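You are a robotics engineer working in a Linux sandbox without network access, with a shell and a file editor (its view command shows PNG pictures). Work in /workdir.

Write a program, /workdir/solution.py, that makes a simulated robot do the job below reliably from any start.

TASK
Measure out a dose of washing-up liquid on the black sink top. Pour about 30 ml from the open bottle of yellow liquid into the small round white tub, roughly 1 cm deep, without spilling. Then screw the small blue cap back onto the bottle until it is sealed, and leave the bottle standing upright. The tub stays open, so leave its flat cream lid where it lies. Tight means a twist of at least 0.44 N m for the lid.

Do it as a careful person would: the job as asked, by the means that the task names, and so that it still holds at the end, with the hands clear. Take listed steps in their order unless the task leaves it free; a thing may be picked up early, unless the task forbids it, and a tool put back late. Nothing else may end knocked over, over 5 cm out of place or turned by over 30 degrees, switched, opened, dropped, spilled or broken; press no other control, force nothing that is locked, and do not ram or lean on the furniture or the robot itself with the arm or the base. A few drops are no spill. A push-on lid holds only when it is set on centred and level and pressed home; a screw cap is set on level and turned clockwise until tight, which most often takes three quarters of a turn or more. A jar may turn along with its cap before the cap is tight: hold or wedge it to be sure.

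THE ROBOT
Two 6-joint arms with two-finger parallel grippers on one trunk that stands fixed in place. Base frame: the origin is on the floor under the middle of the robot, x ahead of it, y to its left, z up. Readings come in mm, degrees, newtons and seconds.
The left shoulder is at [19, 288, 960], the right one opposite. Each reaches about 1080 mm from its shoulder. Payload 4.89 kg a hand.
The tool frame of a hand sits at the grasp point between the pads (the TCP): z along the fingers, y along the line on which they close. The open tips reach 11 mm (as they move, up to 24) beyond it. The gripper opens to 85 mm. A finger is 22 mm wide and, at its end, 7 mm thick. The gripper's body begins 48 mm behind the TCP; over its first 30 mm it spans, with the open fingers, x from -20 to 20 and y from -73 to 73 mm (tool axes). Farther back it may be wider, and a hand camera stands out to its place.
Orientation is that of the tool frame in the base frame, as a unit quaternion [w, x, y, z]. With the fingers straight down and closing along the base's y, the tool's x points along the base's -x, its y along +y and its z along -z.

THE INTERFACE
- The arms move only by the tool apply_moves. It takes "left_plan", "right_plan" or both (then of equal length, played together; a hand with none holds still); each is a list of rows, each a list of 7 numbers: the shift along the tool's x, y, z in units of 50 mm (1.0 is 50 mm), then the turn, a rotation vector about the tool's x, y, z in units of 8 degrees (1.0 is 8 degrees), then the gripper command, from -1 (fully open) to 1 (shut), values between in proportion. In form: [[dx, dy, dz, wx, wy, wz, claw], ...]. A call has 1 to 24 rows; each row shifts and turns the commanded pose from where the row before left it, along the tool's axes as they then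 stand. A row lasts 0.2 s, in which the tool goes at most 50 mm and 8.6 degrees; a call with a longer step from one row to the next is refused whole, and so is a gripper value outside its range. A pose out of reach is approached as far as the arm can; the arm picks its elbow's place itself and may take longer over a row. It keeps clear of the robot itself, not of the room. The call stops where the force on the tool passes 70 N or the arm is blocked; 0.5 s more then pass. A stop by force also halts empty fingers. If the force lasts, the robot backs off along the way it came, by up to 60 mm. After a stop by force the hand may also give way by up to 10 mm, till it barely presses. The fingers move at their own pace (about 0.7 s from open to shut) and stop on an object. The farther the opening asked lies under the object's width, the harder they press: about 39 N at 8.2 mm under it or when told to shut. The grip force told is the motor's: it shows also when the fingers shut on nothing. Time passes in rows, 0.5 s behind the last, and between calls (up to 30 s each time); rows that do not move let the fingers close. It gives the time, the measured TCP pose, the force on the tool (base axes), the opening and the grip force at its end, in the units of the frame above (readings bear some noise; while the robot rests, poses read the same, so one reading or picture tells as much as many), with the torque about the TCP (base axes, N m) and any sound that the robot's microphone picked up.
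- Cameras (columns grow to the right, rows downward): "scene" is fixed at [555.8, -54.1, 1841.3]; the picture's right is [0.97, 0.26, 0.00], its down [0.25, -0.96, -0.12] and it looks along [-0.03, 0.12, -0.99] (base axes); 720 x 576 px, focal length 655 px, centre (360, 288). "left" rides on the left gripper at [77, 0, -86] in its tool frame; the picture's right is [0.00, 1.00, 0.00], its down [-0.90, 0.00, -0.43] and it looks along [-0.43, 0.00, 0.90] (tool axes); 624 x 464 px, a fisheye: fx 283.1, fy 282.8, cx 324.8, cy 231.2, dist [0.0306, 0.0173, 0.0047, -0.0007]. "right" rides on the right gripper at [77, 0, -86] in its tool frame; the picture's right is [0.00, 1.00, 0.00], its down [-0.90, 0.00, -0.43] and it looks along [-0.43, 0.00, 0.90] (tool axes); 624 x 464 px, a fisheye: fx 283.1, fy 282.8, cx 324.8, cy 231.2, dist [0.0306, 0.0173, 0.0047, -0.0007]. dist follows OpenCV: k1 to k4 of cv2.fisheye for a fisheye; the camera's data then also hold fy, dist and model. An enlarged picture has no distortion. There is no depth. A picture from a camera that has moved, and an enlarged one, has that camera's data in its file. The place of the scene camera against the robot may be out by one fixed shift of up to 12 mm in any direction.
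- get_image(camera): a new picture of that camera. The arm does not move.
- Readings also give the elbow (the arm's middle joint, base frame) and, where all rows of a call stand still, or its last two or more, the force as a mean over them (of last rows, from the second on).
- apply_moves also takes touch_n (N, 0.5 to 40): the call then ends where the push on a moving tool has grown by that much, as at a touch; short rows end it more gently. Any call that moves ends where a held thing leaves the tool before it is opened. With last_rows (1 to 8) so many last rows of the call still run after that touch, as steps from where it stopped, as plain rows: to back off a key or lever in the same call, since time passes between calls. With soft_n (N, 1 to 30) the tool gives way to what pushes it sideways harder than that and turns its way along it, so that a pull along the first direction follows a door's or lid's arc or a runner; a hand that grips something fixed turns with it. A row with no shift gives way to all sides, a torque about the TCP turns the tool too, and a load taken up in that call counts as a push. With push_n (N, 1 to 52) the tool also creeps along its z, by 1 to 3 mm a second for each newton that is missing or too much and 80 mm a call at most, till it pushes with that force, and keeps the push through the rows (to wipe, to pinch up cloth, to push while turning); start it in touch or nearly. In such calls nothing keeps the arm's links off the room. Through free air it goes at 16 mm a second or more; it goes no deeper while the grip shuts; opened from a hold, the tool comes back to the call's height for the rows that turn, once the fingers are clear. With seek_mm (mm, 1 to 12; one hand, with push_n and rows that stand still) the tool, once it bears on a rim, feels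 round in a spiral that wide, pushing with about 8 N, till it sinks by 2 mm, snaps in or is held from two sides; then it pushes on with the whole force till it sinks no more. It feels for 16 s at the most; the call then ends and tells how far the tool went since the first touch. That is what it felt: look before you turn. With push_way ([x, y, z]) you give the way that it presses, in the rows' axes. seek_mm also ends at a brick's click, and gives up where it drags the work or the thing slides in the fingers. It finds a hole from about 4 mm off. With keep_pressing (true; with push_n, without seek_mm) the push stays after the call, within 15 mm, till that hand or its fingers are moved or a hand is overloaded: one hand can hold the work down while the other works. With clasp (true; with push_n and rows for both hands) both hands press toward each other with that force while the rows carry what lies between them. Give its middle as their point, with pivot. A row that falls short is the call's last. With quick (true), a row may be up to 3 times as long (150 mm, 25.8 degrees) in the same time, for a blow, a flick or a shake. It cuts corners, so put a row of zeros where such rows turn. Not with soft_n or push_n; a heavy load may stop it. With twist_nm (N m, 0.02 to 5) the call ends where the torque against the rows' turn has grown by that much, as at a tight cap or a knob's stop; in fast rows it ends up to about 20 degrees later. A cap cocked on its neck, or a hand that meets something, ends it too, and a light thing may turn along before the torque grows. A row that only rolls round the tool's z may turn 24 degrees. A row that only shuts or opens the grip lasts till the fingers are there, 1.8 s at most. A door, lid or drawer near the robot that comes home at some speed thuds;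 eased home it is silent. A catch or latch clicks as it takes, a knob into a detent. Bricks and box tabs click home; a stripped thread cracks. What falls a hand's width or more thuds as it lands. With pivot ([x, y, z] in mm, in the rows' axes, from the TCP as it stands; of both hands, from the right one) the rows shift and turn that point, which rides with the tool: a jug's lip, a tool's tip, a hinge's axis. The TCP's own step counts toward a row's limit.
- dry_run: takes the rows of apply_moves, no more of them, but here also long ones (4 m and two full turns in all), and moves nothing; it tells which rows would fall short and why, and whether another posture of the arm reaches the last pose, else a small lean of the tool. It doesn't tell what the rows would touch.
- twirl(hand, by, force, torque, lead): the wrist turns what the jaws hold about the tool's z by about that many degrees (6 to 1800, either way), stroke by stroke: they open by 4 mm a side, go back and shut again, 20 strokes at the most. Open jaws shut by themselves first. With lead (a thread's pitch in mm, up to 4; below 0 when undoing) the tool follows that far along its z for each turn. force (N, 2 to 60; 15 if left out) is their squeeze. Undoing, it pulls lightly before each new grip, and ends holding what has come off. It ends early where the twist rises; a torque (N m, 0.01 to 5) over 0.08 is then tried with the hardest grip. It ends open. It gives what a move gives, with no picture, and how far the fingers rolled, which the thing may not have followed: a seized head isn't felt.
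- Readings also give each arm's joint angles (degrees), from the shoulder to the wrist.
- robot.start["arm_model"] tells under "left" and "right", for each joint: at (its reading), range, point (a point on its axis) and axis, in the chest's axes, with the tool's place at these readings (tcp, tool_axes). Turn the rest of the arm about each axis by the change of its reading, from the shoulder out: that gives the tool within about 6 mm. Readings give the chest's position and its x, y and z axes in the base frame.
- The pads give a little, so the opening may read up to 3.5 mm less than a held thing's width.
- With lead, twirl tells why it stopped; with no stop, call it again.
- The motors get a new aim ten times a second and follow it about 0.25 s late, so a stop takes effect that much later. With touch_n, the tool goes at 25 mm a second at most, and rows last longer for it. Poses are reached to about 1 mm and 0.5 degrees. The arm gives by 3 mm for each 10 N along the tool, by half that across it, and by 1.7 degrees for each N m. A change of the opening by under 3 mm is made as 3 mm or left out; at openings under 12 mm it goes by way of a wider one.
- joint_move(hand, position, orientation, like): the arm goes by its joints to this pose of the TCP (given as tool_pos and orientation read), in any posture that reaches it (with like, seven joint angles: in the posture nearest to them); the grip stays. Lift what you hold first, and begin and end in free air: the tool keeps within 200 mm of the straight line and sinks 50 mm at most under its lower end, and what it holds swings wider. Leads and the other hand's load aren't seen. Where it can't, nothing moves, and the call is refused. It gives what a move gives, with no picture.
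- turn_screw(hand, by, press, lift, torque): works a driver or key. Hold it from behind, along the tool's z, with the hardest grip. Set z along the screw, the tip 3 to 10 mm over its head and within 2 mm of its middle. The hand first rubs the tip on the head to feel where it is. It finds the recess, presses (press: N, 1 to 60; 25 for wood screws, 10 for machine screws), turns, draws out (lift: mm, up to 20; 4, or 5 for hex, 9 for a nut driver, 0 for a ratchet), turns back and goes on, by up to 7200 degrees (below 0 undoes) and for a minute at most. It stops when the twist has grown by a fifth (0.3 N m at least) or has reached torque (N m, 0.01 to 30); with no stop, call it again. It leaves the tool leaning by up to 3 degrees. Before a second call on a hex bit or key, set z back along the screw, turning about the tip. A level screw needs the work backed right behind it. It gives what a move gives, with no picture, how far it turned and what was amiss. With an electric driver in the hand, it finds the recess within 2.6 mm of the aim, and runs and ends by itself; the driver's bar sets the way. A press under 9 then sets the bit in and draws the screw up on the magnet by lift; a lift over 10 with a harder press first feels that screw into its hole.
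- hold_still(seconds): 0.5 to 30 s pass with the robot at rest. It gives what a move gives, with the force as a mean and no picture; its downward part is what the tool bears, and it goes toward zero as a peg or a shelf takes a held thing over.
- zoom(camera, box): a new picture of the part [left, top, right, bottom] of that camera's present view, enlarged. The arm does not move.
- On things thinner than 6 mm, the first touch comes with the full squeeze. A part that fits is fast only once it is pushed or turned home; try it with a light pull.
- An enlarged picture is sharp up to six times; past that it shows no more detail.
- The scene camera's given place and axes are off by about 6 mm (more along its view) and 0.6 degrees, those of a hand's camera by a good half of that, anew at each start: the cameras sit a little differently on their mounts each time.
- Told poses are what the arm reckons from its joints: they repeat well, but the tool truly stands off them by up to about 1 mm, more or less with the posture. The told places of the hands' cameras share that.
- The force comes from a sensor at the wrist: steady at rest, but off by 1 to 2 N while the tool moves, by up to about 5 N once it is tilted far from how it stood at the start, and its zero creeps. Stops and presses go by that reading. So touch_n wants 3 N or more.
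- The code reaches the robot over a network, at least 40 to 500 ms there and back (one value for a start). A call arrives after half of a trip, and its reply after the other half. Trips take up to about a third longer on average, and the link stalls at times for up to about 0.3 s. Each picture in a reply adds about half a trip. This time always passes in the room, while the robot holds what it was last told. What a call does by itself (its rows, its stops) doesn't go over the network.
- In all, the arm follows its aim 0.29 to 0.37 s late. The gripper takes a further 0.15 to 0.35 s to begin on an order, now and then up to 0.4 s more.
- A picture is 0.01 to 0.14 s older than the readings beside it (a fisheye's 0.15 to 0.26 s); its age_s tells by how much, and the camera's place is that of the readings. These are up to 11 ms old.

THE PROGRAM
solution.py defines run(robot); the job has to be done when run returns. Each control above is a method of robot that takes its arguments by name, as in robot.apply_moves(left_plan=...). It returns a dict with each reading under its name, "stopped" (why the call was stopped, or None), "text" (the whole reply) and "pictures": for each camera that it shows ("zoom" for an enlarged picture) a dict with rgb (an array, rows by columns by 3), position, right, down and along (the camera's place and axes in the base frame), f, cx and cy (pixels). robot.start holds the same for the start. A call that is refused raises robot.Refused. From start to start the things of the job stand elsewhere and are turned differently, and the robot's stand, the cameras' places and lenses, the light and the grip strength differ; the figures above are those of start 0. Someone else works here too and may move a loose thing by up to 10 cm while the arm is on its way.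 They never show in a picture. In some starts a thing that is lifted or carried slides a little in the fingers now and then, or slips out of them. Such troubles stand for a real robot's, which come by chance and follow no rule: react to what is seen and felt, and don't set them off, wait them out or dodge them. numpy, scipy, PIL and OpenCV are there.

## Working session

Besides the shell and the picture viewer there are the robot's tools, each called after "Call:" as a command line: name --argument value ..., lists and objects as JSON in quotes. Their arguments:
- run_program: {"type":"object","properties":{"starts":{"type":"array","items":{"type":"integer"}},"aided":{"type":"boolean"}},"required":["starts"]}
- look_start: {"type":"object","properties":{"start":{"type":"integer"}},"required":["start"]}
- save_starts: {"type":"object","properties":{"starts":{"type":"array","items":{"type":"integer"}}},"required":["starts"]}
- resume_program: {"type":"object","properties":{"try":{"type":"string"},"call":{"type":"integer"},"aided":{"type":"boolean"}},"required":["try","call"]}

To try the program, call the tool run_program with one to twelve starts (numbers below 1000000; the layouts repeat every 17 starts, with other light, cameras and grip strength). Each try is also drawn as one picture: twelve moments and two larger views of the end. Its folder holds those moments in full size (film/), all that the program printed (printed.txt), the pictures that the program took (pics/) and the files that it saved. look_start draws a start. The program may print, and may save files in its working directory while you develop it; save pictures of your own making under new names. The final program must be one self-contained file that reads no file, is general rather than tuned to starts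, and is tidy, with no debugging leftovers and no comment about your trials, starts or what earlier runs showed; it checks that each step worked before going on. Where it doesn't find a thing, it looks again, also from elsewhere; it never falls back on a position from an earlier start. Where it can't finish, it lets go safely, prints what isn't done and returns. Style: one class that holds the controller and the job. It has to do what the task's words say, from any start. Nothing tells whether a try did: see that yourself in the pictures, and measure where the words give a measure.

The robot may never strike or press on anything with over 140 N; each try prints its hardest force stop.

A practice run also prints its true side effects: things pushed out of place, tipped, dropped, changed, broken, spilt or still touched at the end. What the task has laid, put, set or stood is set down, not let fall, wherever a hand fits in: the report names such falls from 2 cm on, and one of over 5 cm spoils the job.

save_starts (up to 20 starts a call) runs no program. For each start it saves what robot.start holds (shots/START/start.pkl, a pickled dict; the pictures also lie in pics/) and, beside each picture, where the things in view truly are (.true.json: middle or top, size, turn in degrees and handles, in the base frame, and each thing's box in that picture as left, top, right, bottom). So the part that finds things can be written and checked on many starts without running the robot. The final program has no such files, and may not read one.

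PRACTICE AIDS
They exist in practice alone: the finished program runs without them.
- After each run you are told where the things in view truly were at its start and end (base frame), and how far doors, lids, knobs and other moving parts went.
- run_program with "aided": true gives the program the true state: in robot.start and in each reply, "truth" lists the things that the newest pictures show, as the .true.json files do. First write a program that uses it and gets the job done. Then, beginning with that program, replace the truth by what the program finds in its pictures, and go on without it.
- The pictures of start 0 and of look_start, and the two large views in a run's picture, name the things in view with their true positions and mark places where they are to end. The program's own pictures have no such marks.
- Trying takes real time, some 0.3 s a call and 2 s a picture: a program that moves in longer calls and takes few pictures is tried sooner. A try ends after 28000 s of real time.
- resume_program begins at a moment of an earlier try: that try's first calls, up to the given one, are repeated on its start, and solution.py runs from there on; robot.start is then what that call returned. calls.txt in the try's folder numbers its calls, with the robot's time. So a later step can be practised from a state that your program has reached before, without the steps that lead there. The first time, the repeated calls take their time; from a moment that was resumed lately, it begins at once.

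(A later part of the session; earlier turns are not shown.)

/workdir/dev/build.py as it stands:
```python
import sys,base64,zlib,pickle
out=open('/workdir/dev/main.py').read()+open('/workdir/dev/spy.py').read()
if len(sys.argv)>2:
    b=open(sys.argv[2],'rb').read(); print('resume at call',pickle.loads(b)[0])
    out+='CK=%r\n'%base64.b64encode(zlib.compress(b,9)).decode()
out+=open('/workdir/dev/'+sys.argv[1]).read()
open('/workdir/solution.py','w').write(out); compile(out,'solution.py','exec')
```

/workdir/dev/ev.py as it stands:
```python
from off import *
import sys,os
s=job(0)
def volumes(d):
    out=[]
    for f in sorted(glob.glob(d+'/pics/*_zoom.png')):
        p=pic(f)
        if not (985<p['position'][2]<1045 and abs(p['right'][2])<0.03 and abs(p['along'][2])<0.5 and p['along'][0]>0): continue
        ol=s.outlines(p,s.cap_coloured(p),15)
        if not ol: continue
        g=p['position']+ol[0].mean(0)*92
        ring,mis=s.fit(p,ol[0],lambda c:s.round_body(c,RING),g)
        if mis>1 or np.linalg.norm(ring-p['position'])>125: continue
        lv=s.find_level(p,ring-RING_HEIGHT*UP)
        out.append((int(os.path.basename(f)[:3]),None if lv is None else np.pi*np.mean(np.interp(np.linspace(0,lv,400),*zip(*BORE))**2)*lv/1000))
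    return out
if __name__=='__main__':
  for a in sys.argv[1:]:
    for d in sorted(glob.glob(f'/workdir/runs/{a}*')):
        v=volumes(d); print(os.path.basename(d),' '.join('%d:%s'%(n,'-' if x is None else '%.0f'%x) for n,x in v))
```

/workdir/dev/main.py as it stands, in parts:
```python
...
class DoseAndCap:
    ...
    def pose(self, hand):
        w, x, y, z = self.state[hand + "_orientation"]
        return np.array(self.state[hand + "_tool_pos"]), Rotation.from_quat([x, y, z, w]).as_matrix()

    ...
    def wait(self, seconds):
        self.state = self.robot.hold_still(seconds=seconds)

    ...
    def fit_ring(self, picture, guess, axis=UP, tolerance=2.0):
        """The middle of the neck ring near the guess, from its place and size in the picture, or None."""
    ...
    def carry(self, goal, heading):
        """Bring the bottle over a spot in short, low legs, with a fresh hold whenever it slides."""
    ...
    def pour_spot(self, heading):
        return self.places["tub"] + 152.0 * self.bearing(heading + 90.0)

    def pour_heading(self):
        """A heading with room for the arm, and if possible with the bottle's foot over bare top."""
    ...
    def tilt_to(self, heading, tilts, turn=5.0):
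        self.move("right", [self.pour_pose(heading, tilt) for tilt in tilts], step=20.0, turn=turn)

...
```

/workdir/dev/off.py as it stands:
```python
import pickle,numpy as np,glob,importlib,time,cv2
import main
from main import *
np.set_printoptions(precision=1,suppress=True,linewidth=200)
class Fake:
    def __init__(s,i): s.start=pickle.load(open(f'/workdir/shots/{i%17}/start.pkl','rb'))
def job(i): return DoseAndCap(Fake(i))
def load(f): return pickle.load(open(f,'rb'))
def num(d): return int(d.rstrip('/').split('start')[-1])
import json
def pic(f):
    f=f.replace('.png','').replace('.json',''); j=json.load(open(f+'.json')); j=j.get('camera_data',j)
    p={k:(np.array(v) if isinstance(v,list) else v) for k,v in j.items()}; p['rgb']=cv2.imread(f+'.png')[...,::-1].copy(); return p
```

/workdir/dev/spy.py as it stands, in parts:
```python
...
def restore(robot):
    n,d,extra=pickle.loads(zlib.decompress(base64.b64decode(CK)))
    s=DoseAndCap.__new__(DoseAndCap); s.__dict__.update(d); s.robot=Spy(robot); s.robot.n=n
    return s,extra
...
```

Call:
run_program --starts '[114,116,117,119,120,121,122,123,124,125]'

```text
start 114: the program ran to its end; ended at 209 s after 113 calls; force stops 0; side effects: none; picture: runs/034_start114/film.png
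truly, at the start (base frame, mm): detergent bottle middle [670.0, 69.0, 934.0], turned 161.0 degrees; food tub middle [656.0, -98.0, 844.0], turned 45.0 degrees; silicone spoon middle [600.0, 398.0, 965.0], turned -90.0 degrees; silicone spoon middle [553.0, 445.0, 966.0], turned 180.0 degrees; white cloth middle [595.0, 599.0, 1264.0], its own corners [[498.0, 604.0, 955.0], [692.0, 595.0, 947.0], [703.0, 616.0, 1160.0], [496.0, 606.0, 1156.0]], 3% lying open; silicone spoon middle [647.0, 445.0, 965.0], turned 0.0 degrees; air fryer timer dial middle [798.0, 297.0, 1066.0], turned to 0.0 degrees (shut 0.0, open 270.0); silicone spoon middle [600.0, 491.0, 961.0], turned 89.0 degrees; air fryer temperature dial middle [798.0, 387.0, 1066.0], turned to 0.0 degrees (shut 0.0, open 270.0); utensil pot middle [600.0, 445.0, 898.0], turned -90.0 degrees; lid middle [620.0, 170.0, 838.0], turned -90.0 degrees
truly, at the end (base frame, mm): detergent bottle middle [687.0, 9.0, 934.0], turned 176.0 degrees; food tub middle [656.0, -98.0, 844.0], turned 45.0 degrees; lid middle [687.0, 9.0, 1034.0], turned 9.0 degrees; silicone spoon middle [553.0, 445.0, 966.0], turned 180.0 degrees; lid middle [820.0, -50.0, 835.0], turned -90.0 degrees; soap dispenser pump middle [943.0, -80.0, 988.0], slid to -0.0 (shut 0.0, open 13.0); silicone spoon middle [600.0, 398.0, 965.0], turned -90.0 degrees; white cloth middle [595.0, 599.0, 1264.0], its own corners [[498.0, 604.0, 955.0], [692.0, 595.0, 947.0], [703.0, 616.0, 1160.0], [496.0, 606.0, 1156.0]], 3% lying open; air fryer timer dial middle [798.0, 297.0, 1066.0], turned to 0.0 degrees (shut 0.0, open 270.0); silicone spoon middle [600.0, 491.0, 961.0], turned 89.0 degrees; silicone spoon middle [647.0, 445.0, 965.0], turned 0.0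 degrees; soap dispenser middle [943.0, -90.0, 898.0], turned -90.0 degrees; kitchen tap lever middle [950.0, -269.0, 1029.0], turned to 0.0 degrees (shut 0.0, open 90.0); utensil pot middle [600.0, 445.0, 898.0], turned -90.0 degrees; air fryer temperature dial middle [798.0, 387.0, 1066.0], turned to 0.0 degrees (shut 0.0, open 270.0)
truly, parts that move: air fryer timer dial turns from 0 (shut) to 270 (open) degrees: 0 at the start, 0 to 0 on the way, 0 at the end; air fryer temperature dial turns from 0 (shut) to 270 (open) degrees: 0 at the start, 0 to 0 on the way, 0 at the end; soap dispenser pump slides from 0 (shut) to 13 (open) mm: -0 at the start, -0 to -0 on the way, -0 at the end; air fryer basket slides from 0 (shut) to 145 (open) mm: 0 at the start, 0 to 0 on the way, 0 at the end; kitchen tap lever turns from 0 (shut) to 90 (open) degrees: 0 at the start, 0 to 0 on the way, 0 at the end
Poured about 29 ml into the tub.
The dose is in the tub, and the closed bottle stands upright.
survey('bottle', 'tub') V300.5 hd20 w-5.3 w-3.9 w3.9 w13.8 w23.8 w28.8 regrip#69 cap([620.3 169.6 838. ],[0. 0. 1.]) seatTrue h15.2 screwTrue h12.3 h12.2
real 814

start 116: the program ran to its end; ended at 265 s after 140 calls; force stops 0; side effects: none; picture: runs/034_start116/film.png
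truly, at the start (base frame, mm): detergent bottle middle [583.0, 44.0, 934.0], turned -155.0 degrees; food tub middle [531.0, -127.0, 844.0], turned 83.0 degrees; silicone spoon middle [550.0, 398.0, 965.0], turned -90.0 degrees; air fryer timer dial middle [748.0, 297.0, 1066.0], turned to 0.0 degrees (shut 0.0, open 270.0); silicone spoon middle [503.0, 445.0, 966.0], turned 180.0 degrees; air fryer temperature dial middle [748.0, 387.0, 1066.0], turned to 0.0 degrees (shut 0.0, open 270.0); silicone spoon middle [597.0, 445.0, 965.0], turned 0.0 degrees; silicone spoon middle [550.0, 491.0, 961.0], turned 89.0 degrees; white cloth middle [545.0, 599.0, 1264.0], its own corners [[448.0, 604.0, 955.0], [642.0, 595.0, 947.0], [653.0, 616.0, 1160.0], [446.0, 606.0, 1156.0]], 3% lying open; squashed roll of baking paper middle [830.0, 390.0, 1176.0], turned -90.0 degrees; utensil pot middle [550.0, 445.0, 898.0], turned -90.0 degrees; lid middle [570.0, 170.0, 838.0], turned -90.0 degrees; air fryer basket middle [804.0, 342.0, 922.0], slid to 0.0 (shut 0.0, open 145.0)
truly, at the end (base frame, mm): detergent bottle middle [635.0, -44.0, 934.0], turned -129.0 degrees; food tub middle [531.0, -127.0, 844.0], turned 83.0 degrees; lid middle [635.0, -44.0, 1034.0], turned 8.0 degrees; silicone spoon middle [503.0, 445.0, 966.0], turned 180.0 degrees; silicone spoon middle [550.0, 398.0, 965.0], turned -90.0 degrees; white cloth middle [545.0, 599.0, 1264.0], its own corners [[448.0, 604.0, 955.0], [642.0, 595.0, 947.0], [653.0, 616.0, 1160.0], [446.0, 606.0, 1156.0]], 3% lying open; lid middle [770.0, -50.0, 835.0], turned -90.0 degrees; silicone spoon middle [597.0, 445.0, 965.0], turned 0.0 degrees; silicone spoon middle [550.0, 491.0, 961.0], turned 89.0 degrees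; kitchen tap lever middle [900.0, -269.0, 1029.0], turned to 0.0 degrees (shut 0.0, open 90.0); air fryer timer dial middle [748.0, 297.0, 1066.0], turned to 0.0 degrees (shut 0.0, open 270.0); air fryer temperature dial middle [748.0, 387.0, 1066.0], turned to 0.0 degrees (shut 0.0, open 270.0); soap dispenser pump middle [920.0, 100.0, 988.0], slid to -0.0 (shut 0.0, open 13.0); utensil pot middle [550.0, 445.0, 898.0], turned -90.0 degrees; sponge middle [928.0, -60.0, 850.0]; plastic tray middle [928.0, -100.0, 841.0], turned -90.0 degrees
truly, parts that move: air fryer timer dial turns from 0 (shut) to 270 (open) degrees: 0 at the start, 0 to 0 on the way, 0 at the end; air fryer temperature dial turns from 0 (shut) to 270 (open) degrees: 0 at the start, 0 to 0 on the way, 0 at the end; air fryer basket slides from 0 (shut) to 145 (open) mm: 0 at the start, 0 to 0 on the way, 0 at the end; soap dispenser pump slides from 0 (shut) to 13 (open) mm: -0 at the start, -0 to -0 on the way, -0 at the end; kitchen tap lever turns from 0 (shut) to 90 (open) degrees: 0 at the start, 0 to 0 on the way, 0 at the end
Poured about 44 ml into the tub.
The dose is in the tub, and the closed bottle stands upright.
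survey('bottle', 'tub') V316.5 hd0 regrip#27 w-6.0 w-6.0 w11.7 w18.8 w25.9 w25.9 w25.2 w25.9 w43.7 regrip#96 cap([571.2 169.9 838. ],[0. 0. 1.]) seatTrue h15.1 screwTrue h12.2 h12.3
real 983

start 117: the program ran to its end; ended at 269 s after 145 calls; force stops 0; side effects: none; picture: runs/034_start117/film.png
truly, at the start (base frame, mm): detergent bottle middle [610.0, -42.0, 934.0], turned -113.0 degrees; food tub middle [808.0, -152.0, 844.0], turned 1.0 degrees; silicone spoon middle [550.0, 398.0, 965.0], turned -90.0 degrees; air fryer timer dial middle [748.0, 297.0, 1066.0], turned to 0.0 degrees (shut 0.0, open 270.0); lid middle [570.0, 170.0, 838.0], turned -90.0 degrees; silicone spoon middle [503.0, 445.0, 966.0], turned 180.0 degrees; air fryer temperature dial middle [748.0, 387.0, 1066.0], turned to 0.0 degrees (shut 0.0, open 270.0); silicone spoon middle [597.0, 445.0, 965.0], turned 0.0 degrees; silicone spoon middle [550.0, 490.0, 961.0], turned 89.0 degrees; utensil pot middle [550.0, 445.0, 898.0], turned -90.0 degrees
truly, at the end (base frame, mm): detergent bottle middle [626.0, -52.0, 934.0], turned -95.0 degrees; food tub middle [808.0, -152.0, 844.0], turned 1.0 degrees; lid middle [626.0, -52.0, 1034.0], turned 11.0 degrees; silicone spoon middle [503.0, 445.0, 966.0], turned 180.0 degrees; silicone spoon middle [550.0, 398.0, 965.0], turned -90.0 degrees; white cloth middle [545.0, 599.0, 1264.0], its own corners [[448.0, 604.0, 955.0], [642.0, 595.0, 947.0], [653.0, 615.0, 1160.0], [446.0, 605.0, 1156.0]], 3% lying open; lid middle [770.0, -50.0, 835.0], turned -90.0 degrees; silicone spoon middle [597.0, 445.0, 965.0], turned 0.0 degrees; silicone spoon middle [550.0, 490.0, 961.0], turned 89.0 degrees; soap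 dispenser pump middle [920.0, -111.0, 988.0], slid to -0.0 (shut 0.0, open 13.0); kitchen tap lever middle [900.0, -269.0, 1029.0], turned to 0.0 degrees (shut 0.0, open 90.0); air fryer timer dial middle [748.0, 297.0, 1066.0], turned to 0.0 degrees (shut 0.0, open 270.0); air fryer temperature dial middle [748.0, 387.0, 1066.0], turned to 0.0 degrees (shut 0.0, open 270.0); utensil pot middle [550.0, 445.0, 898.0], turned -90.0 degrees; soap dispenser middle [920.0, -121.0, 898.0], turned -90.0 degrees; squashed roll of baking paper middle [830.0, 390.0, 1176.0], turned -90.0 degrees
truly, parts that move: air fryer timer dial turns from 0 (shut) to 270 (open) degrees: 0 at the start, 0 to 0 on the way, 0 at the end; air fryer temperature dial turns from 0 (shut) to 270 (open) degrees: 0 at the start, 0 to 0 on the way, 0 at the end; kitchen tap lever turns from 0 (shut) to 90 (open) degrees: 0 at the start, 0 to 0 on the way, 0 at the end; soap dispenser pump slides from 0 (shut) to 13 (open) mm: -0 at the start, -0 to -0 on the way, -0 at the end; air fryer basket slides from 0 (shut) to 145 (open) mm: 0 at the start, 0 to 0 on the way, 0 at the end
Poured about 32 ml into the tub.
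The dose is in the tub, and the closed bottle stands upright.
survey('bottle', 'tub') V328.1 hd60 w-6.0 w-5.3 w- hd70 w-4.6 w17.4 w23.8 w32.3 regrip#83 survey('cap',) cap([570. 170.1 838. ],[0. 0. 1.]) seatTrue(seek) h15.1 screwTrue h12.3 h12.3
real 1020

start 119: the program ran to its end; ended at 245 s after 162 calls; force stops 0; side effects: none; picture: runs/034_start119/film.png
truly, at the start (base frame, mm): detergent bottle middle [511.0, -13.0, 935.0], turned -40.0 degrees; food tub middle [714.0, -98.0, 844.0], turned -94.0 degrees; silicone spoon middle [550.0, 448.0, 965.0], turned -90.0 degrees; air fryer timer dial middle [748.0, 347.0, 1066.0], turned to 0.0 degrees (shut 0.0, open 270.0); silicone spoon middle [503.0, 495.0, 966.0], turned 180.0 degrees; silicone spoon middle [597.0, 495.0, 965.0], turned 0.0 degrees; air fryer temperature dial middle [748.0, 437.0, 1066.0], turned to 0.0 degrees (shut 0.0, open 270.0); silicone spoon middle [550.0, 540.0, 961.0], turned 89.0 degrees; lid middle [570.0, 220.0, 838.0], turned -90.0 degrees; utensil pot middle [550.0, 495.0, 898.0], turned -90.0 degrees; squashed roll of baking paper middle [830.0, 440.0, 1176.0], turned -90.0 degrees; white cloth middle [545.0, 649.0, 1264.0], its own corners [[448.0, 654.0, 955.0], [642.0, 645.0, 947.0], [654.0, 665.0, 1160.0], [446.0, 655.0, 1156.0]], 3% lying open; air fryer basket middle [804.0, 392.0, 922.0], slid to 0.0 (shut 0.0, open 145.0)
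truly, at the end (base frame, mm): detergent bottle middle [640.0, 10.0, 934.0], turned -35.0 degrees; food tub middle [714.0, -98.0, 844.0], turned -94.0 degrees; lid middle [640.0, 10.0, 1033.0], turned 14.0 degrees; lid middle [770.0, 0.0, 835.0], turned -90.0 degrees; silicone spoon middle [550.0, 448.0, 965.0], turned -90.0 degrees; silicone spoon middle [503.0, 495.0, 966.0], turned 180.0 degrees; soap dispenser pump middle [920.0, -76.0, 988.0], slid to -0.0 (shut 0.0, open 13.0); kitchen tap lever middle [900.0, -219.0, 1029.0], turned to 0.0 degrees (shut 0.0, open 90.0); white cloth middle [545.0, 649.0, 1264.0], its own corners [[448.0, 654.0, 955.0], [642.0, 645.0, 947.0], [654.0, 665.0, 1160.0], [446.0, 655.0, 1156.0]], 3% lying open; silicone spoon middle [597.0, 495.0, 965.0], turned 0.0 degrees; air fryer timer dial middle [748.0, 347.0, 1066.0], turned to 0.0 degrees (shut 0.0, open 270.0); silicone spoon middle [550.0, 540.0, 961.0], turned 89.0 degrees; soap dispenser middle [920.0, -86.0, 898.0], turned -90.0 degrees; air fryer temperature dial middle [748.0, 437.0, 1066.0], turned to 0.0 degrees (shut 0.0, open 270.0); utensil pot middle [550.0, 495.0, 898.0], turned -90.0 degrees
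truly, parts that move: air fryer timer dial turns from 0 (shut) to 270 (open) degrees: 0 at the start, 0 to 0 on the way, 0 at the end; air fryer temperature dial turns from 0 (shut) to 270 (open) degrees: 0 at the start, 0 to 0 on the way, 0 at the end; air fryer basket slides from 0 (shut) to 145 (open) mm: 0 at the start, 0 to 0 on the way, 0 at the end; kitchen tap lever turns from 0 (shut) to 90 (open) degrees: 0 at the start, 0 to 0 on the way, 0 at the end; soap dispenser pump slides from 0 (shut) to 13 (open) mm: -0 at the start, -0 to -0 on the way, -0 at the end
Poured about 35 ml into the tub.
The dose is in the tub, and the closed bottle stands upright.
survey('bottle', 'tub') V379.5 hd20 regrip#27 w-6.7 w3.2 w13.8 w23.8 w23.8 w35.1 regrip#78 cap([570.7 220.5 838. ],[0. 0. 1.]) LOST#104[591. 139. 889.] h- survey('cap',) cap([599.5 176.8 838. ],[0. 0. 1.]) seatTrue(seek) h15.4 screwTrue h12.2 h12.2
real 974

start 120: the program ran to its end; ended at 206 s after 117 calls; force stops 0; side effects: none; picture: runs/034_start120/film.png
truly, at the start (base frame, mm): detergent bottle middle [695.0, 47.0, 934.0], turned 107.0 degrees; food tub middle [566.0, -158.0, 844.0], turned 0.0 degrees; silicone spoon middle [600.0, 398.0, 965.0], turned -90.0 degrees; air fryer timer dial middle [798.0, 297.0, 1066.0], turned to 0.0 degrees (shut 0.0, open 270.0); silicone spoon middle [553.0, 445.0, 966.0], turned 180.0 degrees; silicone spoon middle [647.0, 445.0, 965.0], turned 0.0 degrees; air fryer temperature dial middle [798.0, 387.0, 1066.0], turned to 0.0 degrees (shut 0.0, open 270.0); lid middle [620.0, 170.0, 838.0], turned -90.0 degrees; silicone spoon middle [600.0, 491.0, 961.0], turned 89.0 degrees; utensil pot middle [600.0, 445.0, 898.0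], turned -90.0 degrees; squashed roll of baking paper middle [880.0, 390.0, 1176.0], turned -90.0 degrees; white cloth middle [595.0, 599.0, 1264.0], its own corners [[498.0, 604.0, 955.0], [692.0, 595.0, 947.0], [703.0, 616.0, 1160.0], [496.0, 606.0, 1156.0]], 3% lying open
truly, at the end (base frame, mm): detergent bottle middle [689.0, -34.0, 934.0], turned 115.0 degrees; food tub middle [566.0, -158.0, 844.0], turned 0.0 degrees; lid middle [689.0, -34.0, 1034.0], turned 8.0 degrees; silicone spoon middle [553.0, 445.0, 966.0], turned 180.0 degrees; lid middle [820.0, -50.0, 835.0], turned -90.0 degrees; silicone spoon middle [600.0, 398.0, 965.0], turned -90.0 degrees; soap dispenser pump middle [970.0, -117.0, 988.0], slid to -0.0 (shut 0.0, open 13.0); white cloth middle [595.0, 599.0, 1264.0], its own corners [[498.0, 604.0, 955.0], [692.0, 595.0, 947.0], [703.0, 616.0, 1160.0], [496.0, 606.0, 1156.0]], 3% lying open; kitchen tap lever middle [950.0, -269.0, 1029.0], turned to 0.0 degrees (shut 0.0, open 90.0); silicone spoon middle [600.0, 491.0, 961.0], turned 89.0 degrees; silicone spoon middle [647.0, 445.0, 965.0], turned 0.0 degrees; soap dispenser middle [970.0, -127.0, 898.0], turned -90.0 degrees; air fryer timer dial middle [798.0, 297.0, 1066.0], turned to 0.0 degrees (shut 0.0, open 270.0); utensil pot middle [600.0, 445.0, 898.0], turned -90.0 degrees; air fryer temperature dial middle [798.0, 387.0, 1066.0], turned to 0.0 degrees (shut 0.0, open 270.0)
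truly, parts that move: air fryer timer dial turns from 0 (shut) to 270 (open) degrees: 0 at the start, 0 to 0 on the way, 0 at the end; air fryer temperature dial turns from 0 (shut) to 270 (open) degrees: 0 at the start, 0 to 0 on the way, 0 at the end; soap dispenser pump slides from 0 (shut) to 13 (open) mm: -0 at the start, -0 to -0 on the way, -0 at the end; air fryer basket slides from 0 (shut) to 145 (open) mm: 0 at the start, 0 to 0 on the way, 0 at the end; kitchen tap lever turns from 0 (shut) to 90 (open) degrees: 0 at the start, 0 to 0 on the way, 0 at the end
Poured about 27 ml into the tub.
The dose is in the tub, and the closed bottle stands upright.
survey('bottle', 'tub') V389.6 hd0 w-6.0 w9.6 w18.8 w26.6 regrip#55 regrip#62 regrip#74 cap([620.2 169.8 838. ],[0. 0. 1.]) seatTrue h15.3 screwTrue h12.5 h12.5
real 775

start 121: the program ran to its end; ended at 82 s after 60 calls; force stops 0; side effects: none; picture: runs/034_start121/film.png
truly, at the start (base frame, mm): detergent bottle middle [511.0, 34.0, 934.0], turned -145.0 degrees; food tub middle [517.0, -193.0, 844.0], turned -28.0 degrees; silicone spoon middle [550.0, 398.0, 965.0], turned -90.0 degrees; silicone spoon middle [503.0, 445.0, 966.0], turned 180.0 degrees; air fryer timer dial middle [748.0, 297.0, 1066.0], turned to 0.0 degrees (shut 0.0, open 270.0); white cloth middle [545.0, 599.0, 1264.0], its own corners [[448.0, 604.0, 955.0], [642.0, 595.0, 947.0], [653.0, 615.0, 1160.0], [446.0, 605.0, 1156.0]], 3% lying open; silicone spoon middle [597.0, 445.0, 965.0], turned 0.0 degrees; air fryer temperature dial middle [748.0, 387.0, 1066.0], turned to 0.0 degrees (shut 0.0, open 270.0); silicone spoon middle [550.0, 490.0, 961.0], turned 89.0 degrees
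truly, at the end (base frame, mm): detergent bottle middle [559.0, 25.0, 934.0], turned -156.0 degrees; food tub middle [517.0, -193.0, 844.0], turned -28.0 degrees; lid middle [570.0, 170.0, 838.0], turned -90.0 degrees; lid middle [770.0, -50.0, 835.0], turned -90.0 degrees; silicone spoon middle [503.0, 445.0, 966.0], turned 180.0 degrees; silicone spoon middle [550.0, 398.0, 965.0], turned -90.0 degrees; white cloth middle [545.0, 599.0, 1264.0], its own corners [[448.0, 604.0, 955.0], [642.0, 595.0, 947.0], [653.0, 615.0, 1160.0], [446.0, 605.0, 1156.0]], 3% lying open; silicone spoon middle [597.0, 445.0, 965.0], turned 0.0 degrees; silicone spoon middle [550.0, 490.0, 961.0], turned 89.0 degrees; air fryer timer dial middle [748.0, 297.0, 1066.0], turned to 0.0 degrees (shut 0.0, open 270.0); air fryer temperature dial middle [748.0, 387.0, 1066.0], turned to 0.0 degrees (shut 0.0, open 270.0); utensil pot middle [550.0, 445.0, 898.0], turned -90.0 degrees; soap dispenser pump middle [920.0, -22.0, 988.0], slid to -0.0 (shut 0.0, open 13.0); soap dispenser middle [920.0, -32.0, 898.0], turned -90.0 degrees; squashed roll of baking paper middle [830.0, 390.0, 1176.0], turned -90.0 degrees
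truly, parts that move: air fryer timer dial turns from 0 (shut) to 270 (open) degrees: 0 at the start, 0 to 0 on the way, 0 at the end; air fryer temperature dial turns from 0 (shut) to 270 (open) degrees: 0 at the start, 0 to 0 on the way, 0 at the end; kitchen tap lever turns from 0 (shut) to 90 (open) degrees: 0 at the start, 0 to 0 on the way, 0 at the end; soap dispenser pump slides from 0 (shut) to 13 (open) mm: -0 at the start, -0 to -0 on the way, -0 at the end; air fryer basket slides from 0 (shut) to 145 (open) mm: 0 at the start, 0 to 0 on the way, 0 at the end
Not done: pour the dose; screw the cap on; leave the bottle standing, because the bottle does not stay in the fingers.
survey('bottle', 'tub') V306.6 hd-10 regrip#25 regrip#32 regrip#41 regrip#48 regrip#55
real 156

start 122: the program ran to its end; ended at 190 s after 112 calls; force stops 0; side effects: none; picture: runs/034_start122/film.png
truly, at the start (base frame, mm): detergent bottle middle [670.0, -122.0, 934.0], turned 163.0 degrees; food tub middle [569.0, -87.0, 844.0], turned 89.0 degrees; air fryer timer dial middle [748.0, 297.0, 1066.0], turned to 0.0 degrees (shut 0.0, open 270.0); silicone spoon middle [550.0, 398.0, 965.0], turned -90.0 degrees; lid middle [570.0, 170.0, 838.0], turned -90.0 degrees; silicone spoon middle [503.0, 445.0, 966.0], turned 180.0 degrees; air fryer temperature dial middle [748.0, 387.0, 1066.0], turned to 0.0 degrees (shut 0.0, open 270.0); silicone spoon middle [597.0, 445.0, 965.0], turned 0.0 degrees; silicone spoon middle [550.0, 491.0, 961.0], turned 89.0 degrees
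truly, at the end (base frame, mm): detergent bottle middle [641.0, -30.0, 934.0], turned 173.0 degrees; food tub middle [569.0, -87.0, 844.0], turned 89.0 degrees; lid middle [641.0, -30.0, 1034.0], turned 10.0 degrees; silicone spoon middle [503.0, 445.0, 966.0], turned 180.0 degrees; silicone spoon middle [550.0, 398.0, 965.0], turned -90.0 degrees; lid middle [770.0, -50.0, 835.0], turned -90.0 degrees; white cloth middle [545.0, 599.0, 1264.0], its own corners [[448.0, 604.0, 955.0], [642.0, 595.0, 947.0], [653.0, 616.0, 1160.0], [446.0, 606.0, 1156.0]], 3% lying open; soap dispenser pump middle [920.0, -118.0, 988.0], slid to -0.0 (shut 0.0, open 13.0); silicone spoon middle [597.0, 445.0, 965.0], turned 0.0 degrees; silicone spoon middle [550.0, 491.0, 961.0], turned 89.0 degrees; kitchen tap lever middle [900.0, -269.0, 1029.0], turned to 0.0 degrees (shut 0.0, open 90.0); air fryer timer dial middle [748.0, 297.0, 1066.0], turned to 0.0 degrees (shut 0.0, open 270.0); air fryer temperature dial middle [748.0, 387.0, 1066.0], turned to 0.0 degrees (shut 0.0, open 270.0); utensil pot middle [550.0, 445.0, 898.0], turned -90.0 degrees; soap dispenser middle [920.0, -128.0, 898.0], turned -90.0 degrees; squashed roll of baking paper middle [830.0, 390.0, 1176.0], turned -90.0 degrees
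truly, parts that move: air fryer timer dial turns from 0 (shut) to 270 (open) degrees: 0 at the start, 0 to 0 on the way, 0 at the end; air fryer temperature dial turns from 0 (shut) to 270 (open) degrees: 0 at the start, 0 to 0 on the way, 0 at the end; kitchen tap lever turns from 0 (shut) to 90 (open) degrees: 0 at the start, 0 to 0 on the way, 0 at the end; soap dispenser pump slides from 0 (shut) to 13 (open) mm: -0 at the start, -0 to -0 on the way, -0 at the end; air fryer basket slides from 0 (shut) to 145 (open) mm: 0 at the start, 0 to 0 on the way, 0 at the end
Poured about 27 ml into the tub.
The dose is in the tub, and the closed bottle stands upright.
survey('bottle', 'tub') V334.5 hd10 w-7.5 w-7.5 w8.9 w18.8 w26.6 regrip#67 cap([570.8 170.4 838. ],[0. 0. 1.]) seatTrue h15.4 screwTrue h12.6 h12.4
real 806

start 123: the program ran to its end; ended at 214 s after 102 calls; force stops 0; side effects: none; picture: runs/034_start123/film.png
truly, at the start (base frame, mm): detergent bottle middle [696.0, 108.0, 934.0], turned -120.0 degrees; food tub middle [561.0, -165.0, 844.0], turned 164.0 degrees; silicone spoon middle [550.0, 398.0, 965.0], turned -90.0 degrees; silicone spoon middle [503.0, 445.0, 966.0], turned 180.0 degrees; air fryer timer dial middle [748.0, 297.0, 1066.0], turned to 0.0 degrees (shut 0.0, open 270.0); silicone spoon middle [597.0, 445.0, 965.0], turned 0.0 degrees; air fryer temperature dial middle [748.0, 387.0, 1066.0], turned to 0.0 degrees (shut 0.0, open 270.0); white cloth middle [545.0, 599.0, 1264.0], its own corners [[448.0, 604.0, 955.0], [642.0, 595.0, 947.0], [653.0, 616.0, 1160.0], [446.0, 606.0, 1156.0]], 3% lying open; silicone spoon middle [550.0, 491.0, 961.0], turned 89.0 degrees; squashed roll of baking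 paper middle [830.0, 390.0, 1176.0], turned -90.0 degrees; utensil pot middle [550.0, 445.0, 898.0], turned -90.0 degrees; lid middle [570.0, 170.0, 838.0], turned -90.0 degrees; air fryer basket middle [804.0, 342.0, 922.0], slid to 0.0 (shut 0.0, open 145.0)
truly, at the end (base frame, mm): detergent bottle middle [639.0, -42.0, 934.0], turned -111.0 degrees; food tub middle [561.0, -165.0, 844.0], turned 164.0 degrees; lid middle [639.0, -42.0, 1034.0], turned 9.0 degrees; silicone spoon middle [503.0, 445.0, 966.0], turned 180.0 degrees; silicone spoon middle [550.0, 398.0, 965.0], turned -90.0 degrees; lid middle [770.0, -50.0, 835.0], turned -90.0 degrees; white cloth middle [545.0, 599.0, 1264.0], its own corners [[448.0, 604.0, 955.0], [642.0, 595.0, 947.0], [653.0, 616.0, 1160.0], [446.0, 606.0, 1156.0]], 3% lying open; soap dispenser pump middle [920.0, -131.0, 988.0], slid to -0.0 (shut 0.0, open 13.0); silicone spoon middle [597.0, 445.0, 965.0], turned 0.0 degrees; silicone spoon middle [550.0, 491.0, 961.0], turned 89.0 degrees; kitchen tap lever middle [900.0, -269.0, 1029.0], turned to 0.0 degrees (shut 0.0, open 90.0); air fryer timer dial middle [748.0, 297.0, 1066.0], turned to 0.0 degrees (shut 0.0, open 270.0); air fryer temperature dial middle [748.0, 387.0, 1066.0], turned to 0.0 degrees (shut 0.0, open 270.0); utensil pot middle [550.0, 445.0, 898.0], turned -90.0 degrees; soap dispenser middle [920.0, -141.0, 898.0], turned -90.0 degrees; squashed roll of baking paper middle [830.0, 390.0, 1176.0], turned -90.0 degrees
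truly, parts that move: air fryer timer dial turns from 0 (shut) to 270 (open) degrees: 0 at the start, 0 to 0 on the way, 0 at the end; air fryer temperature dial turns from 0 (shut) to 270 (open) degrees: 0 at the start, 0 to 0 on the way, 0 at the end; air fryer basket slides from 0 (shut) to 145 (open) mm: 0 at the start, 0 to 0 on the way, 0 at the end; kitchen tap lever turns from 0 (shut) to 90 (open) degrees: 0 at the start, 0 to 0 on the way, 0 at the end; soap dispenser pump slides from 0 (shut) to 13 (open) mm: -0 at the start, -0 to -0 on the way, -0 at the end
Poured about 29 ml into the tub.
The dose is in the tub, and the closed bottle stands upright.
survey('bottle', 'tub') V375.7 hd10 w-6.7 w11.0 w18.1 w28.8 regrip#61 cap([570.9 170.6 838. ],[0. 0. 1.]) seatTrue h15.4 screwTrue h12.4 h12.4
real 789

start 124: the program ran to its end; ended at 238 s after 107 calls; force stops 0; side effects: none; picture: runs/034_start124/film.png
truly, at the start (base frame, mm): detergent bottle middle [632.0, 22.0, 934.0], turned 130.0 degrees; food tub middle [570.0, -122.0, 844.0], turned 93.0 degrees; air fryer timer dial middle [748.0, 347.0, 1066.0], turned to 0.0 degrees (shut 0.0, open 270.0); silicone spoon middle [550.0, 448.0, 965.0], turned -90.0 degrees; air fryer temperature dial middle [748.0, 437.0, 1066.0], turned to 0.0 degrees (shut 0.0, open 270.0); silicone spoon middle [503.0, 495.0, 966.0], turned 180.0 degrees; silicone spoon middle [597.0, 495.0, 965.0], turned 0.0 degrees; lid middle [570.0, 220.0, 838.0], turned -90.0 degrees; squashed roll of baking paper middle [830.0, 440.0, 1176.0], turned -90.0 degrees; silicone spoon middle [550.0, 540.0, 961.0], turned 89.0 degrees; kitchen tap lever middle [900.0, -219.0, 1029.0], turned to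 0.0 degrees (shut 0.0, open 90.0); utensil pot middle [550.0, 495.0, 898.0], turned -90.0 degrees; white cloth middle [545.0, 649.0, 1264.0], its own corners [[448.0, 654.0, 955.0], [642.0, 645.0, 947.0], [654.0, 665.0, 1160.0], [446.0, 655.0, 1156.0]], 3% lying open; air fryer basket middle [804.0, 392.0, 922.0], slid to 0.0 (shut 0.0, open 145.0); lid middle [770.0, 0.0, 835.0], turned -90.0 degrees
truly, at the end (base frame, mm): detergent bottle middle [639.0, 15.0, 934.0], turned 144.0 degrees; food tub middle [570.0, -122.0, 844.0], turned 93.0 degrees; lid middle [639.0, 15.0, 1034.0], turned -14.0 degrees; silicone spoon middle [550.0, 448.0, 965.0], turned -90.0 degrees; lid middle [770.0, 0.0, 835.0], turned -90.0 degrees; silicone spoon middle [503.0, 495.0, 966.0], turned 180.0 degrees; soap dispenser pump middle [920.0, 0.0, 988.0], slid to -0.0 (shut 0.0, open 13.0); white cloth middle [545.0, 649.0, 1264.0], its own corners [[448.0, 654.0, 955.0], [642.0, 645.0, 947.0], [654.0, 665.0, 1160.0], [446.0, 655.0, 1156.0]], 3% lying open; kitchen tap lever middle [900.0, -219.0, 1029.0], turned to 0.0 degrees (shut 0.0, open 90.0); silicone spoon middle [597.0, 495.0, 965.0], turned 0.0 degrees; air fryer timer dial middle [748.0, 347.0, 1066.0], turned to 0.0 degrees (shut 0.0, open 270.0); silicone spoon middle [550.0, 540.0, 961.0], turned 89.0 degrees; air fryer temperature dial middle [748.0, 437.0, 1066.0], turned to 0.0 degrees (shut 0.0, open 270.0); soap dispenser middle [920.0, -10.0, 898.0], turned -90.0 degrees; utensil pot middle [550.0, 495.0, 898.0], turned -90.0 degrees
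truly, parts that move: air fryer timer dial turns from 0 (shut) to 270 (open) degrees: 0 at the start, 0 to 0 on the way, 0 at the end; air fryer temperature dial turns from 0 (shut) to 270 (open) degrees: 0 at the start, 0 to 0 on the way, 0 at the end; kitchen tap lever turns from 0 (shut) to 90 (open) degrees: 0 at the start, 0 to 0 on the way, 0 at the end; air fryer basket slides from 0 (shut) to 145 (open) mm: 0 at the start, 0 to 0 on the way, 0 at the end; soap dispenser pump slides from 0 (shut) to 13 (open) mm: -0 at the start, -0 to -0 on the way, -0 at the end
Poured about 31 ml into the tub.
The dose is in the tub, and the closed bottle stands upright.
survey('bottle', 'tub') V356.7 hd10 regrip#25 w-7.5 w-6.7 w10.3 w22.4 w30.9 regrip#70 cap([570. 220.2 838. ],[0. 0. 1.]) seatTrue h15.9 screwTrue h12.1 h12.1
real 838

start 125: the program ran to its end; ended at 201 s after 103 calls; force stops 0; side effects: none; picture: runs/034_start125/film.png
truly, at the start (base frame, mm): detergent bottle middle [715.0, 114.0, 934.0], turned -156.0 degrees; food tub middle [696.0, -179.0, 844.0], turned -9.0 degrees; silicone spoon middle [600.0, 398.0, 965.0], turned -90.0 degrees; silicone spoon middle [553.0, 445.0, 966.0], turned 180.0 degrees; air fryer timer dial middle [798.0, 297.0, 1066.0], turned to 0.0 degrees (shut 0.0, open 270.0); silicone spoon middle [647.0, 445.0, 965.0], turned 0.0 degrees; air fryer temperature dial middle [798.0, 387.0, 1066.0], turned to 0.0 degrees (shut 0.0, open 270.0); silicone spoon middle [600.0, 490.0, 961.0], turned 89.0 degrees; lid middle [620.0, 170.0, 838.0], turned -90.0 degrees; utensil pot middle [600.0, 445.0, 898.0], turned -90.0 degrees; white cloth middle [595.0, 599.0, 1264.0], its own corners [[498.0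, 604.0, 955.0], [692.0, 595.0, 947.0], [703.0, 615.0, 1160.0], [496.0, 605.0, 1156.0]], 3% lying open; squashed roll of baking paper middle [880.0, 390.0, 1176.0], turned -90.0 degrees; air fryer basket middle [854.0, 342.0, 922.0], slid to 0.0 (shut 0.0, open 145.0)
truly, at the end (base frame, mm): detergent bottle middle [687.0, -37.0, 934.0], turned -155.0 degrees; food tub middle [696.0, -179.0, 844.0], turned -9.0 degrees; lid middle [687.0, -37.0, 1034.0], turned 4.0 degrees; silicone spoon middle [553.0, 445.0, 966.0], turned 180.0 degrees; lid middle [820.0, -50.0, 835.0], turned -90.0 degrees; silicone spoon middle [600.0, 398.0, 965.0], turned -90.0 degrees; white cloth middle [595.0, 599.0, 1264.0], its own corners [[498.0, 604.0, 955.0], [692.0, 595.0, 947.0], [703.0, 615.0, 1160.0], [496.0, 605.0, 1156.0]], 3% lying open; soap dispenser pump middle [970.0, -108.0, 988.0], slid to -0.0 (shut 0.0, open 13.0); kitchen tap lever middle [950.0, -269.0, 1029.0], turned to 0.0 degrees (shut 0.0, open 90.0); silicone spoon middle [600.0, 490.0, 961.0], turned 89.0 degrees; silicone spoon middle [647.0, 445.0, 965.0], turned 0.0 degrees; soap dispenser middle [970.0, -118.0, 898.0], turned -90.0 degrees; air fryer timer dial middle [798.0, 297.0, 1066.0], turned to 0.0 degrees (shut 0.0, open 270.0); utensil pot middle [600.0, 445.0, 898.0], turned -90.0 degrees; air fryer temperature dial middle [798.0, 387.0, 1066.0], turned to 0.0 degrees (shut 0.0, open 270.0)
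truly, parts that move: air fryer timer dial turns from 0 (shut) to 270 (open) degrees: 0 at the start, 0 to 0 on the way, 0 at the end; air fryer temperature dial turns from 0 (shut) to 270 (open) degrees: 0 at the start, 0 to 0 on the way, 0 at the end; air fryer basket slides from 0 (shut) to 145 (open) mm: 0 at the start, 0 to 0 on the way, 0 at the end; soap dispenser pump slides from 0 (shut) to 13 (open) mm: -0 at the start, -0 to -0 on the way, -0 at the end; kitchen tap lever turns from 0 (shut) to 90 (open) degrees: 0 at the start, 0 to 0 on the way, 0 at the end
Poured about 28 ml into the tub.
The dose is in the tub, and the closed bottle stands upright.
survey('bottle', 'tub') V343.0 hd20 w-6.0 w0.4 w15.3 w23.1 w28.0 regrip#63 cap([620.5 169.5 838. ],[0. 0. 1.]) seatTrue h15.3 screwTrue h12.3 h12.3
real 840
```

```bash
cd /workdir/dev; cp main.py main_v3.py
python ev.py 034 | awk '{print $1,$2,$3,$(NF-2),$(NF-1),$NF}'; d=../runs/034_start121; cat > /tmp/a.py <<'E'
import sys; sys.path.insert(0,'/workdir/dev')
from ds import *
d=sys.argv[1]; s=job(0)
for f in sorted(glob.glob(d+'/pics/*_zoom.png')):
    p=pic(f); R=np.array([-0.9*p['down']-0.43*p['along'],p['right'],0.9*p['along']-0.43*p['down']]).T; R/=np.linalg.norm(R,axis=0)
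    tcp=p['position']-R@[77,0,-86]; x=s.fit_ring(p,tcp+R@[75,0,-6],R[:,0])
    print(f[-12:-9],tcp.round(),None if x is None else R.T@(x-tcp),end=' | ')
E
python /tmp/a.py $d; grep -v dry_run $d/calls.txt | sed -n 17,60p | tr '\n' ';'
```

```text
034_start114 15:301 19:300 78:276 82:268 85:268
034_start116 16:318 20:317 112:271 115:267 119:268
034_start117 16:329 19:328 94:298 96:299 103:294
034_start119 15:378 19:379 89:341 93:341 96:341
034_start120 15:390 19:390 84:364 87:363 91:362
034_start121 16:307 20:307 61:311 63:310 67:307
034_start122 15:334 19:335 75:305 79:304 82:305
034_start123 16:376 20:376 69:348 73:347 77:348
034_start124 16:357 20:357 80:327 84:326 88:325
034_start125 15:343 19:343 71:316 75:315 78:315
011 [417. -21. 984.] None | 014 [448.   1. 935.] None | 016 [510.  37. 935.] [92.1  0.2 -8.2] | 020 [509.  35. 935.] [91.8 -2.9 -5.1] | 021 [509.  35. 935.] None | 024 [508.  35. 956.] [70.7 -1.9 -5.8] | 027 [508.  35. 956.] [70.6 -1.6 -5.5] | 030 [509.  35. 934.] [92.4 -1.6 -5.1] | 033 [509.  35. 956.] [70.6 -3.  -7.4] | 035 [509.  35. 956.] [70.5 -3.8 -7.2] | 039 [506.  35. 934.] [93.  -1.9 -4.4] | 041 [506.  35. 953.] [93.  -1.9 -4.4] | 043 [560.  26. 955.] [ 71.3  -0.8 -10.3] | 046 [560.  26. 954.] [ 72.   -2.8 -13.1] | 050 [553.  25. 935.] [91.9 -1.2 -4.7] | 052 [552.  25. 954.] [72.3 -2.1 -4.8] | 054 [553.  25. 956.] [70.9 -0.5 -4.2] | 058 [554.  25. 935.] [92.1 -1.9 -4.8] | 061 [554.  25. 955.] [72.1 -1.8 -4.9] | 063 [554.  25. 956.] [70.6 -1.6 -4. ] | 067 [555.  25. 934.] [92.6 -1.6 -3.6] | 20 28.0 s zoom;21 29.8 s apply_moves;22 29.9 s zoom;23 31.7 s apply_moves;24 34.2 s apply_moves;25 34.4 s zoom;26 36.0 s apply_moves;27 36.2 s zoom;28 38.6 s apply_moves;29 38.8 s zoom;30 40.5 s apply_moves;31 43.0 s apply_moves;32 43.2 s zoom;33 44.8 s apply_moves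;34 45.0 s zoom;35 48.0 s apply_moves;36 48.2 s zoom;37 50.0 s apply_moves;38 50.1 s zoom;39 51.9 s apply_moves;40 54.4 s apply_moves;41 54.6 s zoom;42 56.3 s apply_moves;43 56.5 s zoom;44 58.2 s apply_moves;45 58.4 s zoom;46 60.2 s apply_moves;47 62.7 s apply_moves;48 62.9 s zoom;49 66.1 s apply_moves;50 66.3 s zoom;51 69.1 s apply_moves;52 69.3 s zoom;53 71.1 s apply_moves;54 73.4 s apply_moves;55 73.6 s zoom;56 75.4 s apply_moves;57 77.3 s apply_moves;58 79.1 s apply_moves;59 80.8 s apply_moves;60 82.2 s apply_moves;
```

View /workdir/runs/034_start121/film.png

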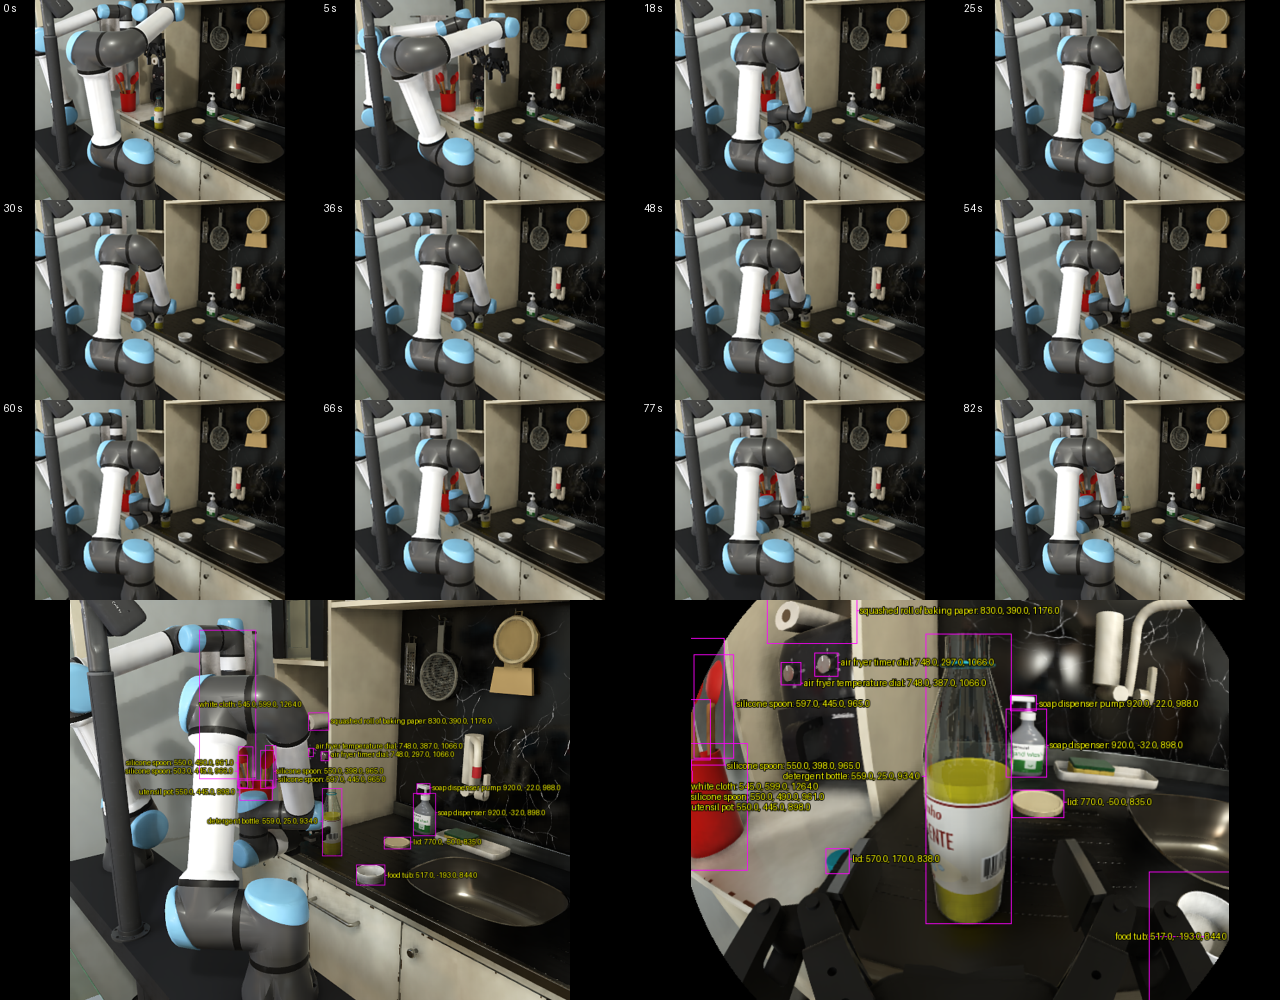

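```bash
cd /workdir/dev; cat > hook13.py <<'E'
def run(robot):
    s,extra=restore(robot)
    mh=s.measure_hold
    def m():
        r=mh(); print('#%d %.0fs z%.0f'%(s.robot.n,s.state['t'],s.pose('right')[0][2]),s.held,'Fz',s.state['right_force'][2],'g',s.state['right_grip_force'],s.state['right_grip_width']); return r
    s.measure_hold=m
    m(); h=s.pour_heading()
    for k in range(3):
        try: s.carry(s.pour_spot(h),h); print('there'); break
        except RuntimeError as e: print(e)
    s.tilt_to(h,(0.,20.,40.,60.)); m(); s.wait(10.); m()
E
python build.py hook13.py ../runs/034_start121/ck_taken.pkl
```

```text
resume at call 16
```

Call:
resume_program --try "034_start121" --call 16

```text
start 121: the program crashed; ended at 77 s after 42 calls; force stops 0; side effects: none; picture: runs/035_start121/film.png
truly, at the start (base frame, mm): detergent bottle middle [511.0, 34.0, 934.0], turned -145.0 degrees; food tub middle [517.0, -193.0, 844.0], turned -28.0 degrees; silicone spoon middle [550.0, 398.0, 965.0], turned -90.0 degrees; silicone spoon middle [503.0, 445.0, 966.0], turned 180.0 degrees; air fryer timer dial middle [748.0, 297.0, 1066.0], turned to 0.0 degrees (shut 0.0, open 270.0); white cloth middle [545.0, 599.0, 1264.0], its own corners [[448.0, 604.0, 955.0], [642.0, 595.0, 947.0], [653.0, 615.0, 1160.0], [446.0, 605.0, 1156.0]], 3% lying open; silicone spoon middle [597.0, 445.0, 965.0], turned 0.0 degrees; air fryer temperature dial middle [748.0, 387.0, 1066.0], turned to 0.0 degrees (shut 0.0, open 270.0); silicone spoon middle [550.0, 490.0, 961.0], turned 89.0 degrees
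truly, at the end (base frame, mm): detergent bottle middle [545.0, -31.0, 934.0], turned -162.0 degrees; food tub middle [517.0, -193.0, 844.0], turned -28.0 degrees; silicone spoon middle [550.0, 398.0, 965.0], turned -90.0 degrees; white cloth middle [545.0, 599.0, 1264.0], its own corners [[448.0, 604.0, 955.0], [642.0, 595.0, 947.0], [653.0, 615.0, 1160.0], [446.0, 605.0, 1156.0]], 3% lying open; silicone spoon middle [503.0, 445.0, 966.0], turned 180.0 degrees; air fryer timer dial middle [748.0, 297.0, 1066.0], turned to 0.0 degrees (shut 0.0, open 270.0); air fryer temperature dial middle [748.0, 387.0, 1066.0], turned to 0.0 degrees (shut 0.0, open 270.0); silicone spoon middle [597.0, 445.0, 965.0], turned 0.0 degrees; silicone spoon middle [550.0, 490.0, 961.0], turned 89.0 degrees; squashed roll of baking paper middle [830.0, 390.0, 1176.0], turned -90.0 degrees; utensil pot middle [550.0, 445.0, 898.0], turned -90.0 degrees; kitchen tap lever middle [900.0, -269.0, 1029.0], turned to 0.0 degrees (shut 0.0, open 90.0); lid middle [570.0, 170.0, 838.0], turned -90.0 degrees
truly, parts that move: air fryer timer dial turns from 0 (shut) to 270 (open) degrees: 0 at the start, 0 to 0 on the way, 0 at the end; air fryer temperature dial turns from 0 (shut) to 270 (open) degrees: 0 at the start, 0 to 0 on the way, 0 at the end; kitchen tap lever turns from 0 (shut) to 90 (open) degrees: 0 at the start, 0 to 0 on the way, 0 at the end; soap dispenser pump slides from 0 (shut) to 13 (open) mm: -0 at the start, -0 to -0 on the way, -0 at the end; air fryer basket slides from 0 (shut) to 145 (open) mm: 0 at the start, 0 to 0 on the way, 0 at the end
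#17 25s z935 [85.9  0.1 -5.2] Fz 1.4 g 39.7 57.1
#20 28s z956 [64.4  0.7 -5.4] Fz 1.1 g 39.6 56.9
#25 34s z935 [85.3  0.8 -6.2] Fz 1.9 g 39.6 56.9
#27 36s z956 [64.3  0.1 -5.4] Fz 3.8 g 32.8 56.9
#32 43s z935 [86.2 -0.1 -4.6] Fz 1.8 g 39.9 56.4
#34 45s z954 [86.5  0.1 -4.4] Fz -3.2 g 39.0 56.4
#36 47s z955 [86.5  0.5 -4.8] Fz -2.6 g 39.5 56.4
#38 50s z957 [64.6  8.1 -8.9] Fz 7.5 g 39.8 58.0
the standing bottle and the tub are not both seen
Traceback (most recent call last):
  File "solution.py", line 1237, in run
    try: s.carry(s.pour_spot(h),h); print('there'); break
         ~~~~~~~^^^^^^^^^^^^^^^^^^
  File "solution.py", line 680, in carry
    for pose in self.carry_path(goal, heading):
                ~~~~~~~~~~~~~~~^^^^^^^^^^^^^^^
  File "solution.py", line 671, in carry_path
    start = np.r_[self.neck()[:2], TOP]
                  ~~~~~~~~~^^
  File "solution.py", line 545, in neck
    return place + axes @ self.held
                   ~~~~~^~~~~~~~~~~
ValueError: matmul: Input operand 1 does not have enough dimensions (has 0, gufunc core with signature (n?,k),(k,m?)->(n?,m?) requires 1)
```

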